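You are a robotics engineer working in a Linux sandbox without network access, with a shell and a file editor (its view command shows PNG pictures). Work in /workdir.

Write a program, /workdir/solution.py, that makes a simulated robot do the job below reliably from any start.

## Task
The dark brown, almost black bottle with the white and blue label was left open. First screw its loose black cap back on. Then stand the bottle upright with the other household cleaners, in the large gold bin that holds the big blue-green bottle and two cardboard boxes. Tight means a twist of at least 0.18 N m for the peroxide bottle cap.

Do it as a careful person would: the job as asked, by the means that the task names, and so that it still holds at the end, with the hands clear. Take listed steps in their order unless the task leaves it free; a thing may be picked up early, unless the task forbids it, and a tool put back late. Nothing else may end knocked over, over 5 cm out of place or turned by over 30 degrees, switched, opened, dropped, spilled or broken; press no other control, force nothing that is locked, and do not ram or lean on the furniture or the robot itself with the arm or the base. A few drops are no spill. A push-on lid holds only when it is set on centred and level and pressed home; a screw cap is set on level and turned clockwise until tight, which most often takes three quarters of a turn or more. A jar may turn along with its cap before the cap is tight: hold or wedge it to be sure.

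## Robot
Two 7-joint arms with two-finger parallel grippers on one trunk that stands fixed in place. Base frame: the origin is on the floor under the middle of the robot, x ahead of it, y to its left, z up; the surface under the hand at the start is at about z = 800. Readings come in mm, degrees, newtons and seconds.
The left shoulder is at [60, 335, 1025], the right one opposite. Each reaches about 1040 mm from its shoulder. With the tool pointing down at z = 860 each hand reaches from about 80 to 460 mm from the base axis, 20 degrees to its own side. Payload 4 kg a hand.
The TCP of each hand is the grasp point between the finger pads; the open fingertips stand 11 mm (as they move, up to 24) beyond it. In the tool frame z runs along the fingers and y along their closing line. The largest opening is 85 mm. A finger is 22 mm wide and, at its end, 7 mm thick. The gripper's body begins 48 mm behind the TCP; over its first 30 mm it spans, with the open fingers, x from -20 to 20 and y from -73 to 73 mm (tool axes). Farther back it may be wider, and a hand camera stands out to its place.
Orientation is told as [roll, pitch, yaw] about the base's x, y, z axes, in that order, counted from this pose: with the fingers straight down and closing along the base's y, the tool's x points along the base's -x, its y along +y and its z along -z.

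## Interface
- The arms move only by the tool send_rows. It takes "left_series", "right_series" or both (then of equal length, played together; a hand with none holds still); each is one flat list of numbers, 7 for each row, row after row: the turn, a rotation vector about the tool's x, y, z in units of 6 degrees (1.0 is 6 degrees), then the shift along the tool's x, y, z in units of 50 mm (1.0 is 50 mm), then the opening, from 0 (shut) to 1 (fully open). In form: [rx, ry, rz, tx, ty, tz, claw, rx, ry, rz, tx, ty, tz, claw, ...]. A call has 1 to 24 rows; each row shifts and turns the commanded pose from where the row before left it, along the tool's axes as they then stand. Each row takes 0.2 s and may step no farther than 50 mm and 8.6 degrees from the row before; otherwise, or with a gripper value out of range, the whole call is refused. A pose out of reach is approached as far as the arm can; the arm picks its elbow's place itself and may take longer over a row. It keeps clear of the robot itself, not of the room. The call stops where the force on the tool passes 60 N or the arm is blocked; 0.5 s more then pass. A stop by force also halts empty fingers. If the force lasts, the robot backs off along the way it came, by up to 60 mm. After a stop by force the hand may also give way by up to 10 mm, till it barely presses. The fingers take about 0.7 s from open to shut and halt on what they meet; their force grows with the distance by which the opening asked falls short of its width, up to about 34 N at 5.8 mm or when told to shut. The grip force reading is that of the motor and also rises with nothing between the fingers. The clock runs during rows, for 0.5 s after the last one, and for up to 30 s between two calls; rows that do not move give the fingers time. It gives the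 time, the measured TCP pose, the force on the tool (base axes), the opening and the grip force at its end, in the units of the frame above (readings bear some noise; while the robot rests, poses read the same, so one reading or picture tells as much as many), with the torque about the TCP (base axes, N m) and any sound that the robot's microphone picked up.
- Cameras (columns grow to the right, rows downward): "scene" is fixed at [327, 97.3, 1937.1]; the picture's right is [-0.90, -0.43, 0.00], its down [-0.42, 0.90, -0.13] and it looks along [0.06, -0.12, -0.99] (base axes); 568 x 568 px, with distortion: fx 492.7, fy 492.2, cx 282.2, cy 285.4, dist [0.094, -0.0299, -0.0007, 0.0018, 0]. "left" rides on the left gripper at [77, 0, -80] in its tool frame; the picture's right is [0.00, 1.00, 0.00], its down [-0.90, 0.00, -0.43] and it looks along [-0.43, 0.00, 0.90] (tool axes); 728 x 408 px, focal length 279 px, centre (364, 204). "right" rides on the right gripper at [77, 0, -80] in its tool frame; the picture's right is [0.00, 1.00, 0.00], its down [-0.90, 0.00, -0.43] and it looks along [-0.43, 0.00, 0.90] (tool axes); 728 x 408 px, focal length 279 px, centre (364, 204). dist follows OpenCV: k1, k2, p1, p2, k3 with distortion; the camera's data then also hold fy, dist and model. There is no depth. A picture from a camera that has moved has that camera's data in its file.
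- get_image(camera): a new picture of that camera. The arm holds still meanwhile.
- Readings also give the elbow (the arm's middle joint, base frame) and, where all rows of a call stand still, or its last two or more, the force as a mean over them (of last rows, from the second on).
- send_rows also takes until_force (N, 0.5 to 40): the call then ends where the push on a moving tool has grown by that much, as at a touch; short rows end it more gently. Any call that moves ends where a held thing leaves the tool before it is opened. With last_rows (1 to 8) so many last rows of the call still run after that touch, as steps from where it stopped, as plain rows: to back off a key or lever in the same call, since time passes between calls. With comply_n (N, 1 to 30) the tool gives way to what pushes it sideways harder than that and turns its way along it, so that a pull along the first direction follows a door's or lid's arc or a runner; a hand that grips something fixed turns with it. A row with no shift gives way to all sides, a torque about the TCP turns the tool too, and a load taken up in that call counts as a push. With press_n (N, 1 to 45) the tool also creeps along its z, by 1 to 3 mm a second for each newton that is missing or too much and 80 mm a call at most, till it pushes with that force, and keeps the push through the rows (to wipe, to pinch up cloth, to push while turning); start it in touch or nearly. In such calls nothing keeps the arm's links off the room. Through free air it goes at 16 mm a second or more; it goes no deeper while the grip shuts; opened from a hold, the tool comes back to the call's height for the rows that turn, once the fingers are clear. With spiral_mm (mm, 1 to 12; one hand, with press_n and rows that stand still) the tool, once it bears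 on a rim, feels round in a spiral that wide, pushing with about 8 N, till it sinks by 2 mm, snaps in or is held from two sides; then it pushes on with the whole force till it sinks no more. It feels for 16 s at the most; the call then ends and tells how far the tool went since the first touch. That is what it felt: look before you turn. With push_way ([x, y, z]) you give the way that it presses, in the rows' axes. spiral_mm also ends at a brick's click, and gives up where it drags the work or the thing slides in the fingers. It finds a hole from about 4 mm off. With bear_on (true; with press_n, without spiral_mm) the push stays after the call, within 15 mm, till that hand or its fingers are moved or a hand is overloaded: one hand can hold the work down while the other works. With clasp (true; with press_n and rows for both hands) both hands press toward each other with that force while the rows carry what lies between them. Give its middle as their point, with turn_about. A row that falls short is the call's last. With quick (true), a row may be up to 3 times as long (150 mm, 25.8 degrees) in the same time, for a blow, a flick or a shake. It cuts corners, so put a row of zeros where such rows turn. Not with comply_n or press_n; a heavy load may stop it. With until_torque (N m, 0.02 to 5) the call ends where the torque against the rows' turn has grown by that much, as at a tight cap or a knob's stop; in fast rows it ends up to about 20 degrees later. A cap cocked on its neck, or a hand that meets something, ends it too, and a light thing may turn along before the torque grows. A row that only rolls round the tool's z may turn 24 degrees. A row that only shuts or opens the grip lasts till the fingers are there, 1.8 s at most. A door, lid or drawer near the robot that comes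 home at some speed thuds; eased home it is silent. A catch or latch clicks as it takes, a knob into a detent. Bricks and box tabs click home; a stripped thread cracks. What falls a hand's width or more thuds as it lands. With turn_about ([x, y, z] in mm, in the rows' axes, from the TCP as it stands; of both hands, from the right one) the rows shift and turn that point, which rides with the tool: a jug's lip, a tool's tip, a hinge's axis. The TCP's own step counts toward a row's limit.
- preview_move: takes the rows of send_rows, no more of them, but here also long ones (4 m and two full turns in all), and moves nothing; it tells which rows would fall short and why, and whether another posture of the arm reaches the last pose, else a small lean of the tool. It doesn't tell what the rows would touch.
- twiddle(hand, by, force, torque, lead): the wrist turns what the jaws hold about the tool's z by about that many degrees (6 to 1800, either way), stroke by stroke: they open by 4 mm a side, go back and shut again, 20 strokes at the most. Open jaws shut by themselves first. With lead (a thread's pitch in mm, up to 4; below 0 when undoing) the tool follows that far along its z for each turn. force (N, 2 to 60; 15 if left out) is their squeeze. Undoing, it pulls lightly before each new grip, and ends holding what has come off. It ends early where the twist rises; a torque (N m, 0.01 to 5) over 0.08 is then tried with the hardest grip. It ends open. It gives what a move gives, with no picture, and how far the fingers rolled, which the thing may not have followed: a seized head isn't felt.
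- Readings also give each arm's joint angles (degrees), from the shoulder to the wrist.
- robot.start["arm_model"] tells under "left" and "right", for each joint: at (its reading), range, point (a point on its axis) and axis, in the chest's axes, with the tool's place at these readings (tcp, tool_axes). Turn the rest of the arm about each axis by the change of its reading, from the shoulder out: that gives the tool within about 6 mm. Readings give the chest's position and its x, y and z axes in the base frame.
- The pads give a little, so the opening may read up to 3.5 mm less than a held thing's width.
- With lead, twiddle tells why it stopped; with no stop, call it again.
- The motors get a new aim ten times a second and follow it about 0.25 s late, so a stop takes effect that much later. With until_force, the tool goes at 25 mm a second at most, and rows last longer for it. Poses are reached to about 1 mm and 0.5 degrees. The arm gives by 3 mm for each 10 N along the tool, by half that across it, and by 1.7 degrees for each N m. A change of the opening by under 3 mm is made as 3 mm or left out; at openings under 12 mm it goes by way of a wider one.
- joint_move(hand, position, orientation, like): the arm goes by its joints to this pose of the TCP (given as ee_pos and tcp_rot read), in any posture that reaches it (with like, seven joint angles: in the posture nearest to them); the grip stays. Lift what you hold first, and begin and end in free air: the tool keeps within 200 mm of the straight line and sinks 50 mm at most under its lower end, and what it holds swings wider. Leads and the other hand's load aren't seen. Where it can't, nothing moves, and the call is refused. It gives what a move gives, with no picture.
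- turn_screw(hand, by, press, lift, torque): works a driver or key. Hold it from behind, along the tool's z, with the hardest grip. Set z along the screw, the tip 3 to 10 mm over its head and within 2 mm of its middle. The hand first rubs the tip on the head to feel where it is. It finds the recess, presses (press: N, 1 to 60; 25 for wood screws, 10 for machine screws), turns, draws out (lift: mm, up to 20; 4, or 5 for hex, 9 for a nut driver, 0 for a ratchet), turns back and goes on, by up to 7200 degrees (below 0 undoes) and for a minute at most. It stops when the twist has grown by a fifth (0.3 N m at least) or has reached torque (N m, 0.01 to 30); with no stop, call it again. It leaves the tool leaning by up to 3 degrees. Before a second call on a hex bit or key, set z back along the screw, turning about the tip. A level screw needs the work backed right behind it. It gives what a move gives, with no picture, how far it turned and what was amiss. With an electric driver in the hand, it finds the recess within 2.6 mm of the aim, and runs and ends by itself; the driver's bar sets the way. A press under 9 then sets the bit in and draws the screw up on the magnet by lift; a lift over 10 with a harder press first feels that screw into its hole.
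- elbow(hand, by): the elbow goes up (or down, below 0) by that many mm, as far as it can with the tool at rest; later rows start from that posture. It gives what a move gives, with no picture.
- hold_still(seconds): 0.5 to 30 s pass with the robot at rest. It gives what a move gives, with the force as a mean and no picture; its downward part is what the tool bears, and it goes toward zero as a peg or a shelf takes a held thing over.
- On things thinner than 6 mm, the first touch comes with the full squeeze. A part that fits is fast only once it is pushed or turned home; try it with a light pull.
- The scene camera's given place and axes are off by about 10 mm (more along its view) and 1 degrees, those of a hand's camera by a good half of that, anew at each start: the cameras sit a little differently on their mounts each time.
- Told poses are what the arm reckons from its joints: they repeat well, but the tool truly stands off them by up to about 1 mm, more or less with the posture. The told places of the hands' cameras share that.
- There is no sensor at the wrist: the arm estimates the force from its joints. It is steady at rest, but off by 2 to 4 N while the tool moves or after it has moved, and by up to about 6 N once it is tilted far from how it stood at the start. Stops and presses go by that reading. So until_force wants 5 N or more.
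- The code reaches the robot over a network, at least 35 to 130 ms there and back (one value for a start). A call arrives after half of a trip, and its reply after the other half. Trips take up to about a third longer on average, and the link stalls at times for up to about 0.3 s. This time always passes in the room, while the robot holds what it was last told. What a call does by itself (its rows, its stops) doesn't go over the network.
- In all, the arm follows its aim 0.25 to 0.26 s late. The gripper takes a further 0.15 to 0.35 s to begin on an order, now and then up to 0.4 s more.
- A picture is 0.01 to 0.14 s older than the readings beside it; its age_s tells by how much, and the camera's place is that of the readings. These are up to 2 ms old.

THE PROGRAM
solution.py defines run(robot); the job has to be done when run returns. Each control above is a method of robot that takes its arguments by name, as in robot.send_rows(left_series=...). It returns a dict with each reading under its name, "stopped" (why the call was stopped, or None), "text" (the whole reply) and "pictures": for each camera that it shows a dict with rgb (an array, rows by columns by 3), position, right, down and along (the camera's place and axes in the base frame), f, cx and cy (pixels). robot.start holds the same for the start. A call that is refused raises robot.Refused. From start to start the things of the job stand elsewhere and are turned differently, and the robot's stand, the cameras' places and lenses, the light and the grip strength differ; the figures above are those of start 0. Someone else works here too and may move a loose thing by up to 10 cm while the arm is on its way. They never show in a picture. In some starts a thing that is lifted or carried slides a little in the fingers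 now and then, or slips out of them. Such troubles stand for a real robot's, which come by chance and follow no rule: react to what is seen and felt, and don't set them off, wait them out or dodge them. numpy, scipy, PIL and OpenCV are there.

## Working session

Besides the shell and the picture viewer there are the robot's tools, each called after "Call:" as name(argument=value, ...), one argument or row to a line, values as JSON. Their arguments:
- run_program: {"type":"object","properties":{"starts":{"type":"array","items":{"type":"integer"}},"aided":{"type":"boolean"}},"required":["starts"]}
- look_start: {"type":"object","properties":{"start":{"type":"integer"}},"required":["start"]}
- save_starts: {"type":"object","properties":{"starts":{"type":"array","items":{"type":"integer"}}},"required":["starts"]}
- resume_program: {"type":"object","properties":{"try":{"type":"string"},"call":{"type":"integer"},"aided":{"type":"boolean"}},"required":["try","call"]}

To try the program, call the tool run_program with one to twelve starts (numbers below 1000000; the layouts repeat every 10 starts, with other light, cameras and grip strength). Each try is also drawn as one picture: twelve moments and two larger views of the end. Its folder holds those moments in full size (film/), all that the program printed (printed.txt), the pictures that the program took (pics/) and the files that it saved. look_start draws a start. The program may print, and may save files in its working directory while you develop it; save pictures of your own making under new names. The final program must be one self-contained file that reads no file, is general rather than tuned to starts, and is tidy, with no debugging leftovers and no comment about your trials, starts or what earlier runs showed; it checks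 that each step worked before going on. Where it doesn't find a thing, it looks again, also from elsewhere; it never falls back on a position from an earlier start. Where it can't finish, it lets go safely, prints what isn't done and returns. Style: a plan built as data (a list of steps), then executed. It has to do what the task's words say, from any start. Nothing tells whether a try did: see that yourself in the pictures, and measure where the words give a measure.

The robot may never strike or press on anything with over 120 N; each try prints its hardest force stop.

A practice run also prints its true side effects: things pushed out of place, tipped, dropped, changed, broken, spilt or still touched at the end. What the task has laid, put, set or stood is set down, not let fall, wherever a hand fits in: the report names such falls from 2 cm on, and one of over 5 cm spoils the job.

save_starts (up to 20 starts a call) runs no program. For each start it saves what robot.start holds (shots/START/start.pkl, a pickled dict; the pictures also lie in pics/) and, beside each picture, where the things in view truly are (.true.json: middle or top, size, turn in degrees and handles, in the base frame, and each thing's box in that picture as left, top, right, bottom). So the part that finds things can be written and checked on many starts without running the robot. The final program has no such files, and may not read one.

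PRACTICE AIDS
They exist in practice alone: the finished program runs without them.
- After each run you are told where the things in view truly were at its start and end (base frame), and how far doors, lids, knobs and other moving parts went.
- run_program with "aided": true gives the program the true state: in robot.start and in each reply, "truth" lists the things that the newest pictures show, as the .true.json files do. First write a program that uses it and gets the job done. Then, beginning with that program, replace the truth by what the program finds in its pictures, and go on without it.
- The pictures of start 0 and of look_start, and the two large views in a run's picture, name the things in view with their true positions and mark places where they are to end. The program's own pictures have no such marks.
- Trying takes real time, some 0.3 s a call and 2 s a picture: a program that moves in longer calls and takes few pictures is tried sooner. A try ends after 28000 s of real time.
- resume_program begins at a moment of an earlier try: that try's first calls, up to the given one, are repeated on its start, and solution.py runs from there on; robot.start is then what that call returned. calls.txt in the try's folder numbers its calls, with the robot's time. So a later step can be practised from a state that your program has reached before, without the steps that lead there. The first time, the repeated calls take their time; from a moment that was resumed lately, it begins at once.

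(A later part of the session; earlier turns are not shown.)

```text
truly, at the start (base frame, mm): peroxide bottle middle [257.0, -88.0, 880.0], turned -47.0 degrees; household cleaner bin top [855.0, 58.0, 803.0], turned -90.0 degrees; small sanitizer bottle pump middle [485.0, 164.0, 959.0], slid to -0.0 (shut 0.0, open 13.0); large sanitizer bottle pump middle [642.0, 165.0, 1054.0], slid to -0.0 (shut 0.0, open 13.0); pine hand soap bottle pump middle [494.0, 248.0, 973.0], slid to -0.0 (shut 0.0, open 13.0); pumpkin hand wash bottle pump middle [566.0, 243.0, 977.0], slid to -0.0 (shut 0.0, open 13.0); sanitizer spray bottle trigger middle [508.0, 208.0, 916.0], turned to -0.0 degrees (shut 0.0, open 20.0); small sanitizer bottle middle [489.0, 158.0, 869.0], turned -90.0 degrees; dish wand handle middle [572.0, 53.0, 870.0], turned 0.0 degrees; toothbrush middle [557.0, 74.0, 866.0], turned 0.0 degrees; toothbrush middle [563.0, 88.0, 867.0], turned 0.0 degrees; red checked tin middle [607.0, 159.0, 895.0], turned -91.0 degrees; sanitizer spray bottle middle [521.0, 200.0, 875.0], turned -90.0 degrees; foaming soap bottle pump middle [638.0, 252.0, 956.0], slid to -0.0 (shut 0.0, open 13.0); pine hand soap bottle middle [499.0, 246.0, 876.0], turned -80.0 degrees; large sanitizer bottle middle [649.0, 171.0, 917.0], turned -90.0 degrees
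truly, at the end (base frame, mm): peroxide bottle middle [788.0, 19.0, 883.0], turned -90.0 degrees; household cleaner bin top [855.0, 58.0, 803.0], turned -90.0 degrees; small sanitizer bottle pump middle [485.0, 164.0, 959.0], slid to -0.0 (shut 0.0, open 13.0); large sanitizer bottle pump middle [642.0, 165.0, 1054.0], slid to -0.0 (shut 0.0, open 13.0); pine hand soap bottle pump middle [494.0, 248.0, 973.0], slid to -0.0 (shut 0.0, open 13.0); cleaning rag middle [484.0, -429.0, 805.0], its own corners [[420.0, -362.0, 801.0], [419.0, -366.0, 803.0], [416.0, -367.0, 805.0], [425.0, -361.0, 808.0]], 27% lying open; pumpkin hand wash bottle pump middle [566.0, 243.0, 977.0], slid to -0.0 (shut 0.0, open 13.0); sanitizer spray bottle trigger middle [508.0, 208.0, 916.0], turned to -0.0 degrees (shut 0.0, open 20.0); dish wand handle middle [572.0, 53.0, 870.0], turned 0.0 degrees; toothbrush middle [557.0, 74.0, 866.0], turned 0.0 degrees; toothbrush middle [563.0, 88.0, 867.0], turned 0.0 degrees; scrub sponge middle [485.0, -590.0, 811.0]; small sanitizer bottle middle [489.0, 158.0, 869.0], turned -90.0 degrees; red checked tin middle [607.0, 159.0, 895.0], turned -91.0 degrees; scrubbing glove middle [548.0, -18.0, 845.0]; wrapped white sponge pack middle [655.0, -17.0, 890.0]
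truly, parts that move: small sanitizer bottle pump slides from 0 (shut) to 13 (open) mm: -0 at the start, -0 to -0 on the way, -0 at the end; large sanitizer bottle pump slides from 0 (shut) to 13 (open) mm: -0 at the start, -0 to -0 on the way, -0 at the end; pine hand soap bottle pump slides from 0 (shut) to 13 (open) mm: -0 at the start, -0 to -0 on the way, -0 at the end; pumpkin hand wash bottle pump slides from 0 (shut) to 13 (open) mm: -0 at the start, -0 to -0 on the way, -0 at the end; sanitizer spray bottle trigger turns from 0 (shut) to 20 (open) degrees: -0 at the start, -0 to -0 on the way, -0 at the end; foaming soap bottle pump slides from 0 (shut) to 13 (open) mm: -0 at the start, -0 to -0 on the way, -0 at the end; dashboard spray button slides from 0 (shut) to 5 (open) mm: -0 at the start, -0 to -0 on the way, -0 at the end; degreaser spray bottle trigger turns from 0 (shut) to 20 (open) degrees: -0 at the start, -0 to -0 on the way, -0 at the end
Done: the closed bottle stands in the bin.

start 29: the program ran to its end; ended at 408 s after 247 calls; force stops 0; side effects: none; picture: runs/016_start29/film.png
truly, at the start (base frame, mm): peroxide bottle middle [255.0, 73.0, 880.0], turned 41.0 degrees; household cleaner bin top [855.0, 58.0, 803.0], turned -90.0 degrees; small sanitizer bottle pump middle [485.0, 164.0, 959.0], slid to -0.0 (shut 0.0, open 13.0); pine hand soap bottle pump middle [494.0, 248.0, 973.0], slid to -0.0 (shut 0.0, open 13.0); cleaning rag middle [470.0, -174.0, 836.0], its own corners [[500.0, -101.0, 806.0], [496.0, -104.0, 805.0], [492.0, -104.0, 804.0], [482.0, -101.0, 804.0]], 11% lying open; cleaning rag middle [483.0, -177.0, 836.0], its own corners [[514.0, -109.0, 805.0], [511.0, -111.0,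 804.0], [507.0, -111.0, 804.0], [501.0, -108.0, 807.0]], 13% lying open; cleaning rag middle [495.0, -171.0, 835.0], its own corners [[529.0, -106.0, 805.0], [526.0, -109.0, 804.0], [522.0, -109.0, 804.0], [516.0, -106.0, 806.0]], 15% lying open; cleaning rag middle [509.0, -174.0, 834.0], its own corners [[544.0, -101.0, 805.0], [541.0, -104.0, 804.0], [537.0, -104.0, 804.0], [531.0, -101.0, 807.0]], 16% lying open; cleaning rag middle [523.0, -176.0, 834.0], its own corners [[559.0, -114.0, 805.0], [556.0, -116.0, 804.0], [552.0, -117.0, 804.0], [546.0, -113.0, 806.0]], 17% lying open; cleaning rag middle [537.0, -171.0, 834.0], its own corners [[575.0, -100.0, 805.0], [571.0, -103.0, 804.0], [567.0, -102.0, 804.0], [560.0, -99.0, 806.0]], 17% lying open; pumpkin hand wash bottle pump middle [566.0, 243.0, 977.0], slid to -0.0 (shut 0.0, open 13.0); cleaning rag middle [551.0, -174.0, 833.0], its own corners [[590.0, -102.0, 805.0], [587.0, -104.0, 804.0], [583.0, -104.0, 804.0], [576.0, -101.0, 807.0]], 18% lying open; rag basket middle [571.0, -177.0, 859.0], turned -90.0 degrees; sanitizer spray bottle trigger middle [508.0, 208.0, 916.0], turned to -0.0 degrees (shut 0.0, open 20.0); large sanitizer bottle pump middle [642.0, 165.0, 1054.0], slid to -0.0 (shut 0.0, open 13.0); cleaning rag middle [565.0, -177.0, 833.0], its own corners [[605.0, -117.0, 805.0], [602.0, -119.0, 804.0], [598.0, -119.0, 804.0], [591.0, -116.0, 806.0]], 20% lying open
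truly, at the end (base frame, mm): peroxide bottle middle [792.0, 19.0, 883.0], turned 9.0 degrees; household cleaner bin top [855.0, 58.0, 803.0], turned -90.0 degrees; small sanitizer bottle pump middle [485.0, 164.0, 959.0], slid to -0.0 (shut 0.0, open 13.0); large sanitizer bottle pump middle [642.0, 165.0, 1054.0], slid to -0.0 (shut 0.0, open 13.0); pine hand soap bottle pump middle [494.0, 248.0, 973.0], slid to -0.0 (shut 0.0, open 13.0); cleaning rag middle [484.0, -429.0, 805.0], its own corners [[420.0, -362.0, 801.0], [419.0, -366.0, 803.0], [416.0, -367.0, 805.0], [425.0, -361.0, 808.0]], 27% lying open; pumpkin hand wash bottle pump middle [566.0, 243.0, 977.0], slid to -0.0 (shut 0.0, open 13.0); sanitizer spray bottle trigger middle [508.0, 208.0, 916.0], turned to -0.0 degrees (shut 0.0, open 20.0); dish wand handle middle [572.0, 53.0, 870.0], turned 0.0 degrees; toothbrush middle [557.0, 74.0, 866.0], turned 0.0 degrees; toothbrush middle [563.0, 88.0, 867.0], turned 0.0 degrees; scrub sponge middle [485.0, -590.0, 811.0]; small sanitizer bottle middle [489.0, 158.0, 869.0], turned -90.0 degrees; red checked tin middle [607.0, 159.0, 895.0], turned -91.0 degrees; scrubbing glove middle [548.0, -18.0, 845.0]; wrapped white sponge pack middle [655.0, -17.0, 890.0]
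truly, parts that move: small sanitizer bottle pump slides from 0 (shut) to 13 (open) mm: -0 at the start, -0 to -0 on the way, -0 at the end; pine hand soap bottle pump slides from 0 (shut) to 13 (open) mm: -0 at the start, -0 to -0 on the way, -0 at the end; pumpkin hand wash bottle pump slides from 0 (shut) to 13 (open) mm: -0 at the start, -0 to -0 on the way, -0 at the end; sanitizer spray bottle trigger turns from 0 (shut) to 20 (open) degrees: -0 at the start, -0 to -0 on the way, -0 at the end; large sanitizer bottle pump slides from 0 (shut) to 13 (open) mm: -0 at the start, -0 to -0 on the way, -0 at the end; foaming soap bottle pump slides from 0 (shut) to 13 (open) mm: -0 at the start, -0 to -0 on the way, -0 at the end; dashboard spray button slides from 0 (shut) to 5 (open) mm: -0 at the start, -0 to -0 on the way, -0 at the end; degreaser spray bottle trigger turns from 0 (shut) to 20 (open) degrees: -0 at the start, -0 to -0 on the way, -0 at the end
Could not bring the bottle within reach: the thing slipped out of the left fingers.
Could not bring the bottle within reach: the thing slipped out of the left fingers.
Could not bring the bottle within reach: the thing slipped out of the left fingers.
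Could not take the closed bottle: the thing slipped out of the left fingers.
Could not take the closed bottle: the thing slipped out of the left fingers.
Done: the closed bottle stands in the bin.
```

```bash
cd /workdir && ls && ls dev runs && wc -l dev/p1.py dev/p2.py && cat dev/mk.sh && cat dev/p1.py
```

```text
dev
pics
runs
shots
solution.py
start0
dev:
a.png
b.png
cal1.py
cal2.py
caprel.py
dbg.py
dims.py
e1.py
e2.py
e3.py
e4.py
e5.py
e6.py
geo.py
h0.png
kin.py
lg.sh
lib0.py
m0.png
m1.png
m2.png
m2.py
mk.sh
mont.py
moved.py
ov.py
p1.py
p1_v1.py
p2.py
p2_v1.py
scen.py
sheet.py
sol.py
stats.py
sum.sh
t.py
tv1.py
tv2.py
tv3.py
tv4.py
tv5.py
tv6.py
tv7.py

runs:
002_start0
003_start0
004_start0
005_start0
006_start0
007_start1
007_start2
007_start8
008_start2
009_start2
010_start0
010_start1
011_start0
011_start3
011_start4
011_start5
011_start6
011_start7
012_start10
012_start11
012_start12
012_start13
012_start14
012_start15
012_start16
012_start17
012_start18
012_start19
012_start3
012_start9
013_start0
013_start1
013_start5
013_start6
013_start7
013_start9
014_start11
014_start13
014_start15
014_start19
015_start11
015_start17
016_start20
016_start21
016_start22
016_start23
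016_start24
016_start25
016_start26
016_start27
016_start28
016_start29
  367 dev/p1.py
  643 dev/p2.py
 1010 total
cd /workdir/dev; cat p1.py p2.py > sol.py
case "$1" in clean) cp sol.py ../solution.py;; scen) cat sol.py scen.py dbg.py > ../solution.py;; *) cat sol.py dbg.py > ../solution.py;; esac
python3 -c "import sol"
"""Screw the cap back on the dark bottle, then stand the bottle in the bin with the cleaners.

The left hand looks and handles; the right hand holds the bottle while the cap is turned.
Lengths are in mm and angles in degrees, in the base frame unless said otherwise.
"""
from collections import Counter, namedtuple

import cv2
import numpy as np
from scipy.ndimage import map_coordinates

X, Y, Z = np.eye(3)
POINTING_DOWN = np.diag([-1.0, 1.0, -1.0])
FAR_AWAY = np.full(2, 1e4)

# The room: the top of the counter and its free strip between the front edge and the bins.
COUNTER = 800.0
STRIP_X, STRIP_Y = (160.0, 445.0), (-380.0, 420.0)
BIN_FLOOR, BIN_WIDTH, BIN_DEPTH = COUNTER + 3, 246.0, 279.0

# The things of the job.
BODY_HALF, BODY_CORNER, BODY_HEIGHT = (31.35, 28.3), 9.0, 116.5
NECK_RADIUS, MOUTH_RADIUS, NECK_FOOT, NECK_TOP = 12.4, 10.65, 144.0, 160.0
BODY_REACH = 39.0
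CAP_RADIUS, CAP_HEIGHT, CAP_BEVEL = 16.0, 17.0, 1.7
CAP_SEATED_AT, CAP_TIGHT_AT, PITCH = 150.5, 146.5, 4.0

# The hand camera in the tool frame: its place, and its right, down and along as columns.
CAMERA_PLACE = np.array([77.0, 0.0, -80.0])
CAMERA_AXES = np.array([[0.0, -0.903, -0.4297], [1.0, 0.0, 0.0], [0.0, -0.4297, 0.903]])
MOUNT_SPREAD = (5, 5, 5, 0.7, 0.7, 0.7)
GREY = np.array([0.45, 0.45, 0.1])

# The hand: its openings, and its outline seen along the fingers (tool frame).
FULL_OPENING, CLEAR_OPENING = 85.0, 52.0
HAND_FOOTPRINT = np.array([[-55, -28, 0], [-22, -70, 0], [22, -70, 0], [100, -35, 0],
                           [100, 35, 0], [22, 70, 0], [-22, 70, 0], [-55, 28, 0]], float)
STILL = (np.zeros(3), np.zeros(3))

# Heights of the grasp point over the foot of what is gripped, and heights for moving about.
NECK_GRIP, CAP_GRIP, CLOSED_GRIP, HOLD_HEIGHT = 169.0, 26.0, 164.0, 58.0
LOW_LIFT, HOVER, CARRY = 18.0, COUNTER + 238, COUNTER + 395

# The bottle is held near the robot, where the right arm has room to come in from the side.
WORK_X, WORK_YS, CAP_ROOM = 260.0, (110.0, 140.0, 170.0, 200.0, 80.0, 50.0), 125.0
HOLD_HEADING, HOLD_TILT, SEAT_HEADING = 110.0, 60.0, 80.0
CARRY_HEADING, CARRY_TILT, SPOT_DEPTH = 160.0, -35.0, 72.0

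# Where the arms wait: place, heading, tilt, and a posture that leaves every joint room to move.
RIGHT_READY = ((330.0, -430.0, 1100.0), HOLD_HEADING, 30.0, (0, 20, 10, 95, -20, 95, -60))
LEFT_READY = ((330.0, 120.0, 1150.0), 0.0, 0.0, (20, 6, -20, 80, 2, 92, 140))

# Where the camera looks from: place, heading and tilt; for the calibration, offset and heading.
LOOKOUTS = [((330, 20, 1130), 0, 0), ((260, -20, 1130), 0, 0), ((270, 20, 1130), 180, 0),
            ((300, -60, 1100), 90, 0), ((290, -160, 1130), 0, 0), ((290, 220, 1130), 0, 0),
            ((290, 150, 1100), 90, 0)]
CALIBRATION_VIEWS = [((0, 50, 290), 0), ((0, 0, 230), 0), ((-30, 0, 240), 180), ((0, 0, 215), 90)]
BIN_LOOKOUT_X, BIN_LOOKOUT_YS = 690.0, (90.0, 260.0, -60.0)

TWIST = 0.4  # N m, about twice what counts as tight
TRIES = 6


# ---------------------------------------------------------------- geometry

def rotation(vector):
    """The matrix of a rotation vector in degrees."""
    return cv2.Rodrigues(np.radians(np.asarray(vector, float)))[0]


def rotation_vector(matrix):
    return np.degrees(cv2.Rodrigues(matrix)[0].ravel())


def tool(heading, tilt=0.0):
    """Tool axes with the camera behind the fingers, which lean toward the heading by the tilt."""
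    return rotation(Z * heading) @ rotation(Y * -tilt) @ POINTING_DOWN


def from_angles(angles):
    roll, pitch, yaw = angles
    return rotation(Z * yaw) @ rotation(Y * pitch) @ rotation(X * roll) @ POINTING_DOWN


def wrap(angle, period=360.0):
    return (angle + period / 2) % period - period / 2


def at(place, height):
    return np.array([place[0], place[1], height], float)


def apart(one, other):
    """The level distance between two places."""
    return float(np.hypot(one[0] - other[0], one[1] - other[1]))


def ring(radius, height, half=(0.0, 0.0), count=36):
    """Points round a level circle, or round a rectangle with round corners."""
    angles = (np.arange(count) + 0.5) * 2 * np.pi / count
    unit = np.c_[np.cos(angles), np.sin(angles)]
    straight = np.maximum(np.subtract(half, radius), 0)
    return np.c_[unit * radius + np.sign(unit) * straight, np.full(count, height)]


def drum(radius, low, high, count=36):
    return np.vstack([ring(radius, low, count=count), ring(radius, high, count=count)])


def placed(points, pose):
    """Points of a thing at a pose: the middle of its foot, its yaw, and its lean about x and y."""
    return points @ (rotation([pose[4], pose[5], 0]) @ rotation(Z * pose[3])).T + pose[:3]


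# A shape is drawn from convex parts, which hide each other's outlines, and from dark holes on top.
# The rough points and the yaws serve to find it; its width is what the fingers read on its top.
Shape = namedtuple("Shape", "name parts holes rough yaws width enough dark", defaults=[True])

BODY = np.vstack([ring(BODY_CORNER, 0, BODY_HALF), ring(BODY_CORNER, BODY_HEIGHT, BODY_HALF),
                  ring(NECK_RADIUS, NECK_FOOT)])
LID = np.vstack([drum(CAP_RADIUS, 0, CAP_HEIGHT - CAP_BEVEL), ring(CAP_RADIUS - CAP_BEVEL, CAP_HEIGHT)])
ROUGH_BOTTLE = np.vstack([drum(33, 0, BODY_HEIGHT, 12), ring(NECK_RADIUS, NECK_TOP, count=12)])
OPEN_BOTTLE = Shape("bottle", [BODY, drum(NECK_RADIUS, NECK_FOOT, NECK_TOP)],
                    [ring(MOUTH_RADIUS, NECK_TOP)], ROUGH_BOTTLE, range(0, 180, 30), 2 * NECK_RADIUS, 0.45)
CLOSED_BOTTLE = Shape("bottle", [BODY, LID + Z * CAP_TIGHT_AT], [],
                      ROUGH_BOTTLE, range(0, 180, 30), 2 * CAP_RADIUS, 0.45)
CAP = Shape("cap", [LID], [], drum(CAP_RADIUS, 0, CAP_HEIGHT, 12), [0], 2 * CAP_RADIUS, 0.8)
RAISED_CAP = CAP._replace(dark=False)
HANGING_BOTTLE = CLOSED_BOTTLE._replace(parts=[BODY])


# ---------------------------------------------------------------- seeing

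def sample(image, pixels):
    return map_coordinates(image, [pixels[..., 1], pixels[..., 0]], order=1, mode="nearest")


def hull_of(pixels):
    """The corners of the convex hull in order, and the outward normal of each side."""
    order = cv2.convexHull(pixels.astype(np.float32), returnPoints=False).ravel()
    sides = np.roll(pixels[order], -1, axis=0) - pixels[order]
    normals = np.c_[sides[:, 1], -sides[:, 0]] / (np.linalg.norm(sides, axis=1)[:, None] + 1e-9)
    return order, normals


def covered(pixels, by, margin):
    """Which pixels lie in the convex hull of the others, or within a margin of it."""
    order, normals = hull_of(by)
    return (pixels @ normals.T - (by[order] * normals).sum(1)).max(1) < margin


class View:
    """A picture of the left hand's camera, with the pose of the tool that it was taken from.

    The slack widens the fingers' mask, for as long as the camera's mount is not known.
    """

    def __init__(self, reply, mount, slack=0.0):
        picture = reply["pictures"]["left"]
        self.rgb = picture["rgb"]
        self.smooth = cv2.GaussianBlur(self.rgb.astype(np.float32), (0, 0), 0.7)
        self.focal, self.centre = picture["f"], np.array([picture["cx"], picture["cy"]])
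        self.tcp = np.array(reply["left_ee_pos"], float)
        self.axes = from_angles(reply["left_tcp_rot"])
        self.mount = mount
        gap = reply["left_gripper_width"] / 2 - 1
        self.in_the_way = [
            self.tcp + np.array([[x, side * y, z] for z, deep, wide in
                                 ((26, 12, gap + 12), (-5, 14, gap + 26), (-45, 21, 80))
                                 for x in (-deep - slack, deep + slack)
                                 for y in (gap - slack, wide + slack)]) @ self.axes.T
            for side in (-1, 1)]

    def camera(self, mount=None):
        """The camera's place and axes, given how it sits off its mount (shift and turn)."""
        mount = self.mount if mount is None else mount
        return (self.tcp + self.axes @ (CAMERA_PLACE + mount[:3]),
                self.axes @ rotation(mount[3:]) @ CAMERA_AXES)

    def project(self, points, mount=None):
        place, axes = self.camera(mount)
        local = (points - place) @ axes
        return local[..., :2] / np.maximum(local[..., 2:], 1.0) * self.focal + self.centre

    def on_level(self, pixels, height):
        """Where the rays through the pixels meet a level plane."""
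        place, axes = self.camera()
        rays = np.c_[(pixels - self.centre) / self.focal, np.ones(len(pixels))] @ axes.T
        return place + rays * ((height - place[2]) / rays[:, 2:])

    def shows(self, pixels, mount=None):
        """Which pixels are in the picture and not behind the fingers or what they hold."""
        seen = ((pixels > 3) & (pixels < 2 * self.centre - 4)).all(1)
        for thing in self.in_the_way:
            seen &= ~covered(pixels, self.project(thing, mount), 2.0)
        return seen

    def colours(self, pixels):
        return np.stack([sample(self.smooth[..., channel], pixels) for channel in range(3)], axis=-1)


def outline(view, shape, pose, mount):
    """Points on a thing's visible outline, its normals in the picture, and the share that is visible."""
    pieces = shape.parts + shape.holes
    drawn = [view.project(placed(piece, pose), mount) for piece in pieces]
    solids = range(len(shape.parts))
    points, normals = [], []
    for index, (part, pixels) in enumerate(zip(pieces, drawn)):
        order, outward = hull_of(pixels)
        following = np.roll(order, -1)
        length = np.r_[0, np.cumsum(np.linalg.norm(pixels[following] - pixels[order], axis=1))]
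        along = np.linspace(0, length[-1], int(np.clip(length[-1] / 1.5, 10, 200)), endpoint=False)
        side = np.searchsorted(length, along, side="right") - 1
        share = ((along - length[side]) / np.diff(length)[side])[:, None]
        found = part[order[side]] * (1 - share) + part[following[side]] * share
        spots = view.project(placed(found, pose), mount)
        keep = np.ones(len(spots), bool)
        for other in solids:
            if index in solids and other != index:
                keep &= ~covered(spots, drawn[other], 1.5)
        points.append(found[keep])
        normals.append(outward[side][keep])
    points, normals = np.vstack(points), np.vstack(normals)
    seen = view.shows(view.project(placed(points, pose), mount), mount)
    return points[seen], normals[seen], seen.mean()


def edges(view, pixels, normals, reach, dark):
    """The clearest step along each normal (from dark to light, if so asked) and whether it is clear."""
    steps = np.arange(-reach - 1.25, reach + 1.3, 0.25)
    colours = view.colours(pixels[:, None] + steps[:, None] * normals[:, None])
    change = colours[:, 4:] - colours[:, :-4]
    rise = change @ GREY if dark else np.abs(change).max(-1)
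    contrast = rise / ((colours[:, 4:] + colours[:, :-4]) @ GREY + 20)
    rows = np.arange(len(pixels))
    best = (rise * np.abs(contrast))[:, 3:-3].argmax(1) + 3
    best += np.stack([rise[rows, best + k] for k in range(-2, 3)]).argmax(0) - 2
    before, peak, after = rise[rows, best - 1], rise[rows, best], rise[rows, best + 1]
    shift = np.clip((after - before) / (2 * np.maximum(2 * peak - before - after, 1e-6)), -0.5, 0.5)
    offsets = steps[best + 2] + shift / 4
    return pixels + offsets[:, None] * normals, contrast[rows, best] > 0.025


Fit = namedtuple("Fit", "pose mount support")

STANDING = (30, 30, 0, 20, 0, 0)
ABOUT_STANDING = (30, 30, 8, 20, 1, 1)
COARSE_TO_FINE = (10, 7, 5, 3, 2, 1.5)
CLEAR_SUPPORT = 0.65


def fit(views, shape, pose, spread=STANDING, mount_spread=(0,) * 6, reaches=COARSE_TO_FINE,
        least_visible=0.4):
    """Fit a dark thing's outline to the pictures; the spreads say how far each figure is free.

    The support is the share of the outline that lies on an edge, in the picture where it is least.
    """
    first = np.r_[pose, views[0].mount].astype(float)
    spread = np.r_[spread, mount_spread].astype(float)
    free = np.diag(spread)[spread > 0]
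    moved = np.zeros(len(free))

    def misses(figures):
        return [((view.project(placed(points, figures[:6]), figures[6:]) - found) * normals).sum(1)
                for view, points, normals, found, _ in matches]

    for reach in reaches:
        figures, matches = first + moved @ free, []
        for view in views:
            points, normals, visible = outline(view, shape, figures[:6], figures[6:])
            if visible < least_visible:
                return Fit(first[:6], first[6:], 0.0)
            pixels = view.project(placed(points, figures[:6]), figures[6:])
            matches.append((view, points, normals, *edges(view, pixels, normals, reach, shape.dark)))
        clear = np.concatenate([match[4] for match in matches])
        miss = np.concatenate(misses(figures))
        slopes = np.stack([(np.concatenate(misses(figures + 1e-3 * way)) - miss) / 1e-3
                           for way in free], axis=1)
        step = np.zeros(len(free))
        for _ in range(6):
            weights = clear / (1 + ((miss + slopes @ step) / (reach / 4)) ** 2)
            weighted = slopes.T * weights
            step = -np.linalg.solve(weighted @ slopes + np.eye(len(free)), weighted @ miss + moved)
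        moved += step
    figures = first + moved @ free
    support = min(np.mean(match[4] & (np.abs(miss) < 1.0))
                  for match, miss in zip(matches, misses(figures)))
    return Fit(figures[:6], figures[6:], float(support))


def best_of(fits):
    return max(fits, key=lambda found: found.support, default=Fit(None, None, 0.0))


def dark_places(view, shape, count):
    """The places on the counter where the rim of this shape is darkest against what lies round it."""
    pitch = np.ptp(shape.rough[:, 0]) / 12
    grid = np.mgrid[slice(*STRIP_X, pitch), slice(*STRIP_Y, pitch)].reshape(2, -1).T
    grid = np.c_[grid, np.full(len(grid), COUNTER)]
    grid = grid[view.shows(view.project(grid + shape.rough.mean(0)))]
    pixels = view.project(grid[:, None] + shape.rough)
    farthest = (pixels @ ring(1, 0, count=16)[:, :2].T).argmax(1)
    rim = np.take_along_axis(pixels, farthest[..., None], axis=1)
    middle = rim.mean(1, keepdims=True)
    darkest = cv2.erode(np.log(view.smooth @ GREY + 10), np.ones((3, 3)))
    inner, edge, outside = (sample(darkest, middle + scale * (rim - middle)) for scale in (0.7, 0.9, 1.4))
    contrast = np.sort(np.clip(outside - np.minimum(inner, edge), -0.3, 0.8), axis=1)
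    score = contrast[:, 1:10].mean(1)
    places = []
    while len(places) < count and len(score) and score.max() > 0:
        places.append(grid[score.argmax()])
        score[np.linalg.norm(grid - places[-1], axis=1) < 25] = 0
    return places


def search(view, shape, spread):
    """The best fit of a thing that stands anywhere on the counter in this picture."""
    return best_of(fit([view], shape, np.r_[place, yaw, 0, 0], spread, least_visible=0.6)
                   for place in dark_places(view, shape, 18 // len(shape.yaws)) for yaw in shape.yaws)


def blue_green_bottle(view):
    """The place of the big blue-green bottle that marks the cleaners' bin, or None."""
    hues = cv2.cvtColor(view.smooth.astype(np.uint8), cv2.COLOR_RGB2HSV)
    mask = cv2.morphologyEx(cv2.inRange(hues, (68, 45, 50), (98, 255, 255)), cv2.MORPH_OPEN, np.ones((5, 5)))
    count, _, stats, centres = cv2.connectedComponentsWithStats(mask)
    if count < 2:
        return None
    largest = 1 + stats[1:, cv2.CC_STAT_AREA].argmax()
    place = view.on_level(centres[[largest]], BIN_FLOOR + 170)[0]
    area = stats[largest, cv2.CC_STAT_AREA] * (np.linalg.norm(place - view.camera()[0]) / view.focal) ** 2
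    return place if area > 1500 else None


def on_bin_floor(view, xs, ys):
    """The log brightness on a grid at the height of the bin's floor; NaN where it is not seen."""
    grid = np.stack(np.meshgrid(xs, ys, BIN_FLOOR, indexing="ij"), axis=-1).reshape(-1, 3)
    pixels = view.project(grid)
    light = np.where(view.shows(pixels), np.log(view.colours(pixels) @ GREY + 10), np.nan)
    return light.reshape(len(xs), len(ys))


def bin_front(view, marker):
    """The middle of the front edge of the pale bin floor on which the marker stands, or None."""
    xs = marker[0] + np.arange(-BIN_DEPTH - 10, 40, 2.0)
    ys = marker[1] + np.arange(-BIN_WIDTH, BIN_WIDTH, 2.0)
    light = on_bin_floor(view, xs, ys)
    width, depth = int(BIN_WIDTH / 2), 50
    along_x, along_y = (np.nan_to_num(np.clip(np.roll(light, -2, axis) - np.roll(light, 2, axis), -0.4, 0.4))
                        for axis in (0, 1))
    front = cv2.blur(along_x, (width, 1), anchor=(0, 0))[:, :-width]
    sides = cv2.blur(along_y, (1, depth), anchor=(0, 0))
    right, left = sides[:, :-width], -sides[:, width:]
    score = (front + left + right + np.minimum(front, np.minimum(left, right)))[2:-depth, 10:-10] / 4
    row, column = np.unravel_index(score.argmax(), score.shape)
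    if score.max() < 0.1:
        return None
    return np.array([xs[row + 2], ys[column + 10] + BIN_WIDTH / 2, BIN_FLOOR])


def bare_floor(view, place, radius):
    """Whether the bin's floor is seen to be bare round a place."""
    steps = np.arange(-radius, radius + 1, 2.0)
    light = on_bin_floor(view, place[0] + steps, place[1] + steps)
    inside = np.hypot(*np.meshgrid(steps, steps)) < radius
    smooth = np.hypot(*np.gradient(light, 2.0)) < 0.035
    return np.mean(smooth[inside]) > 0.95
```

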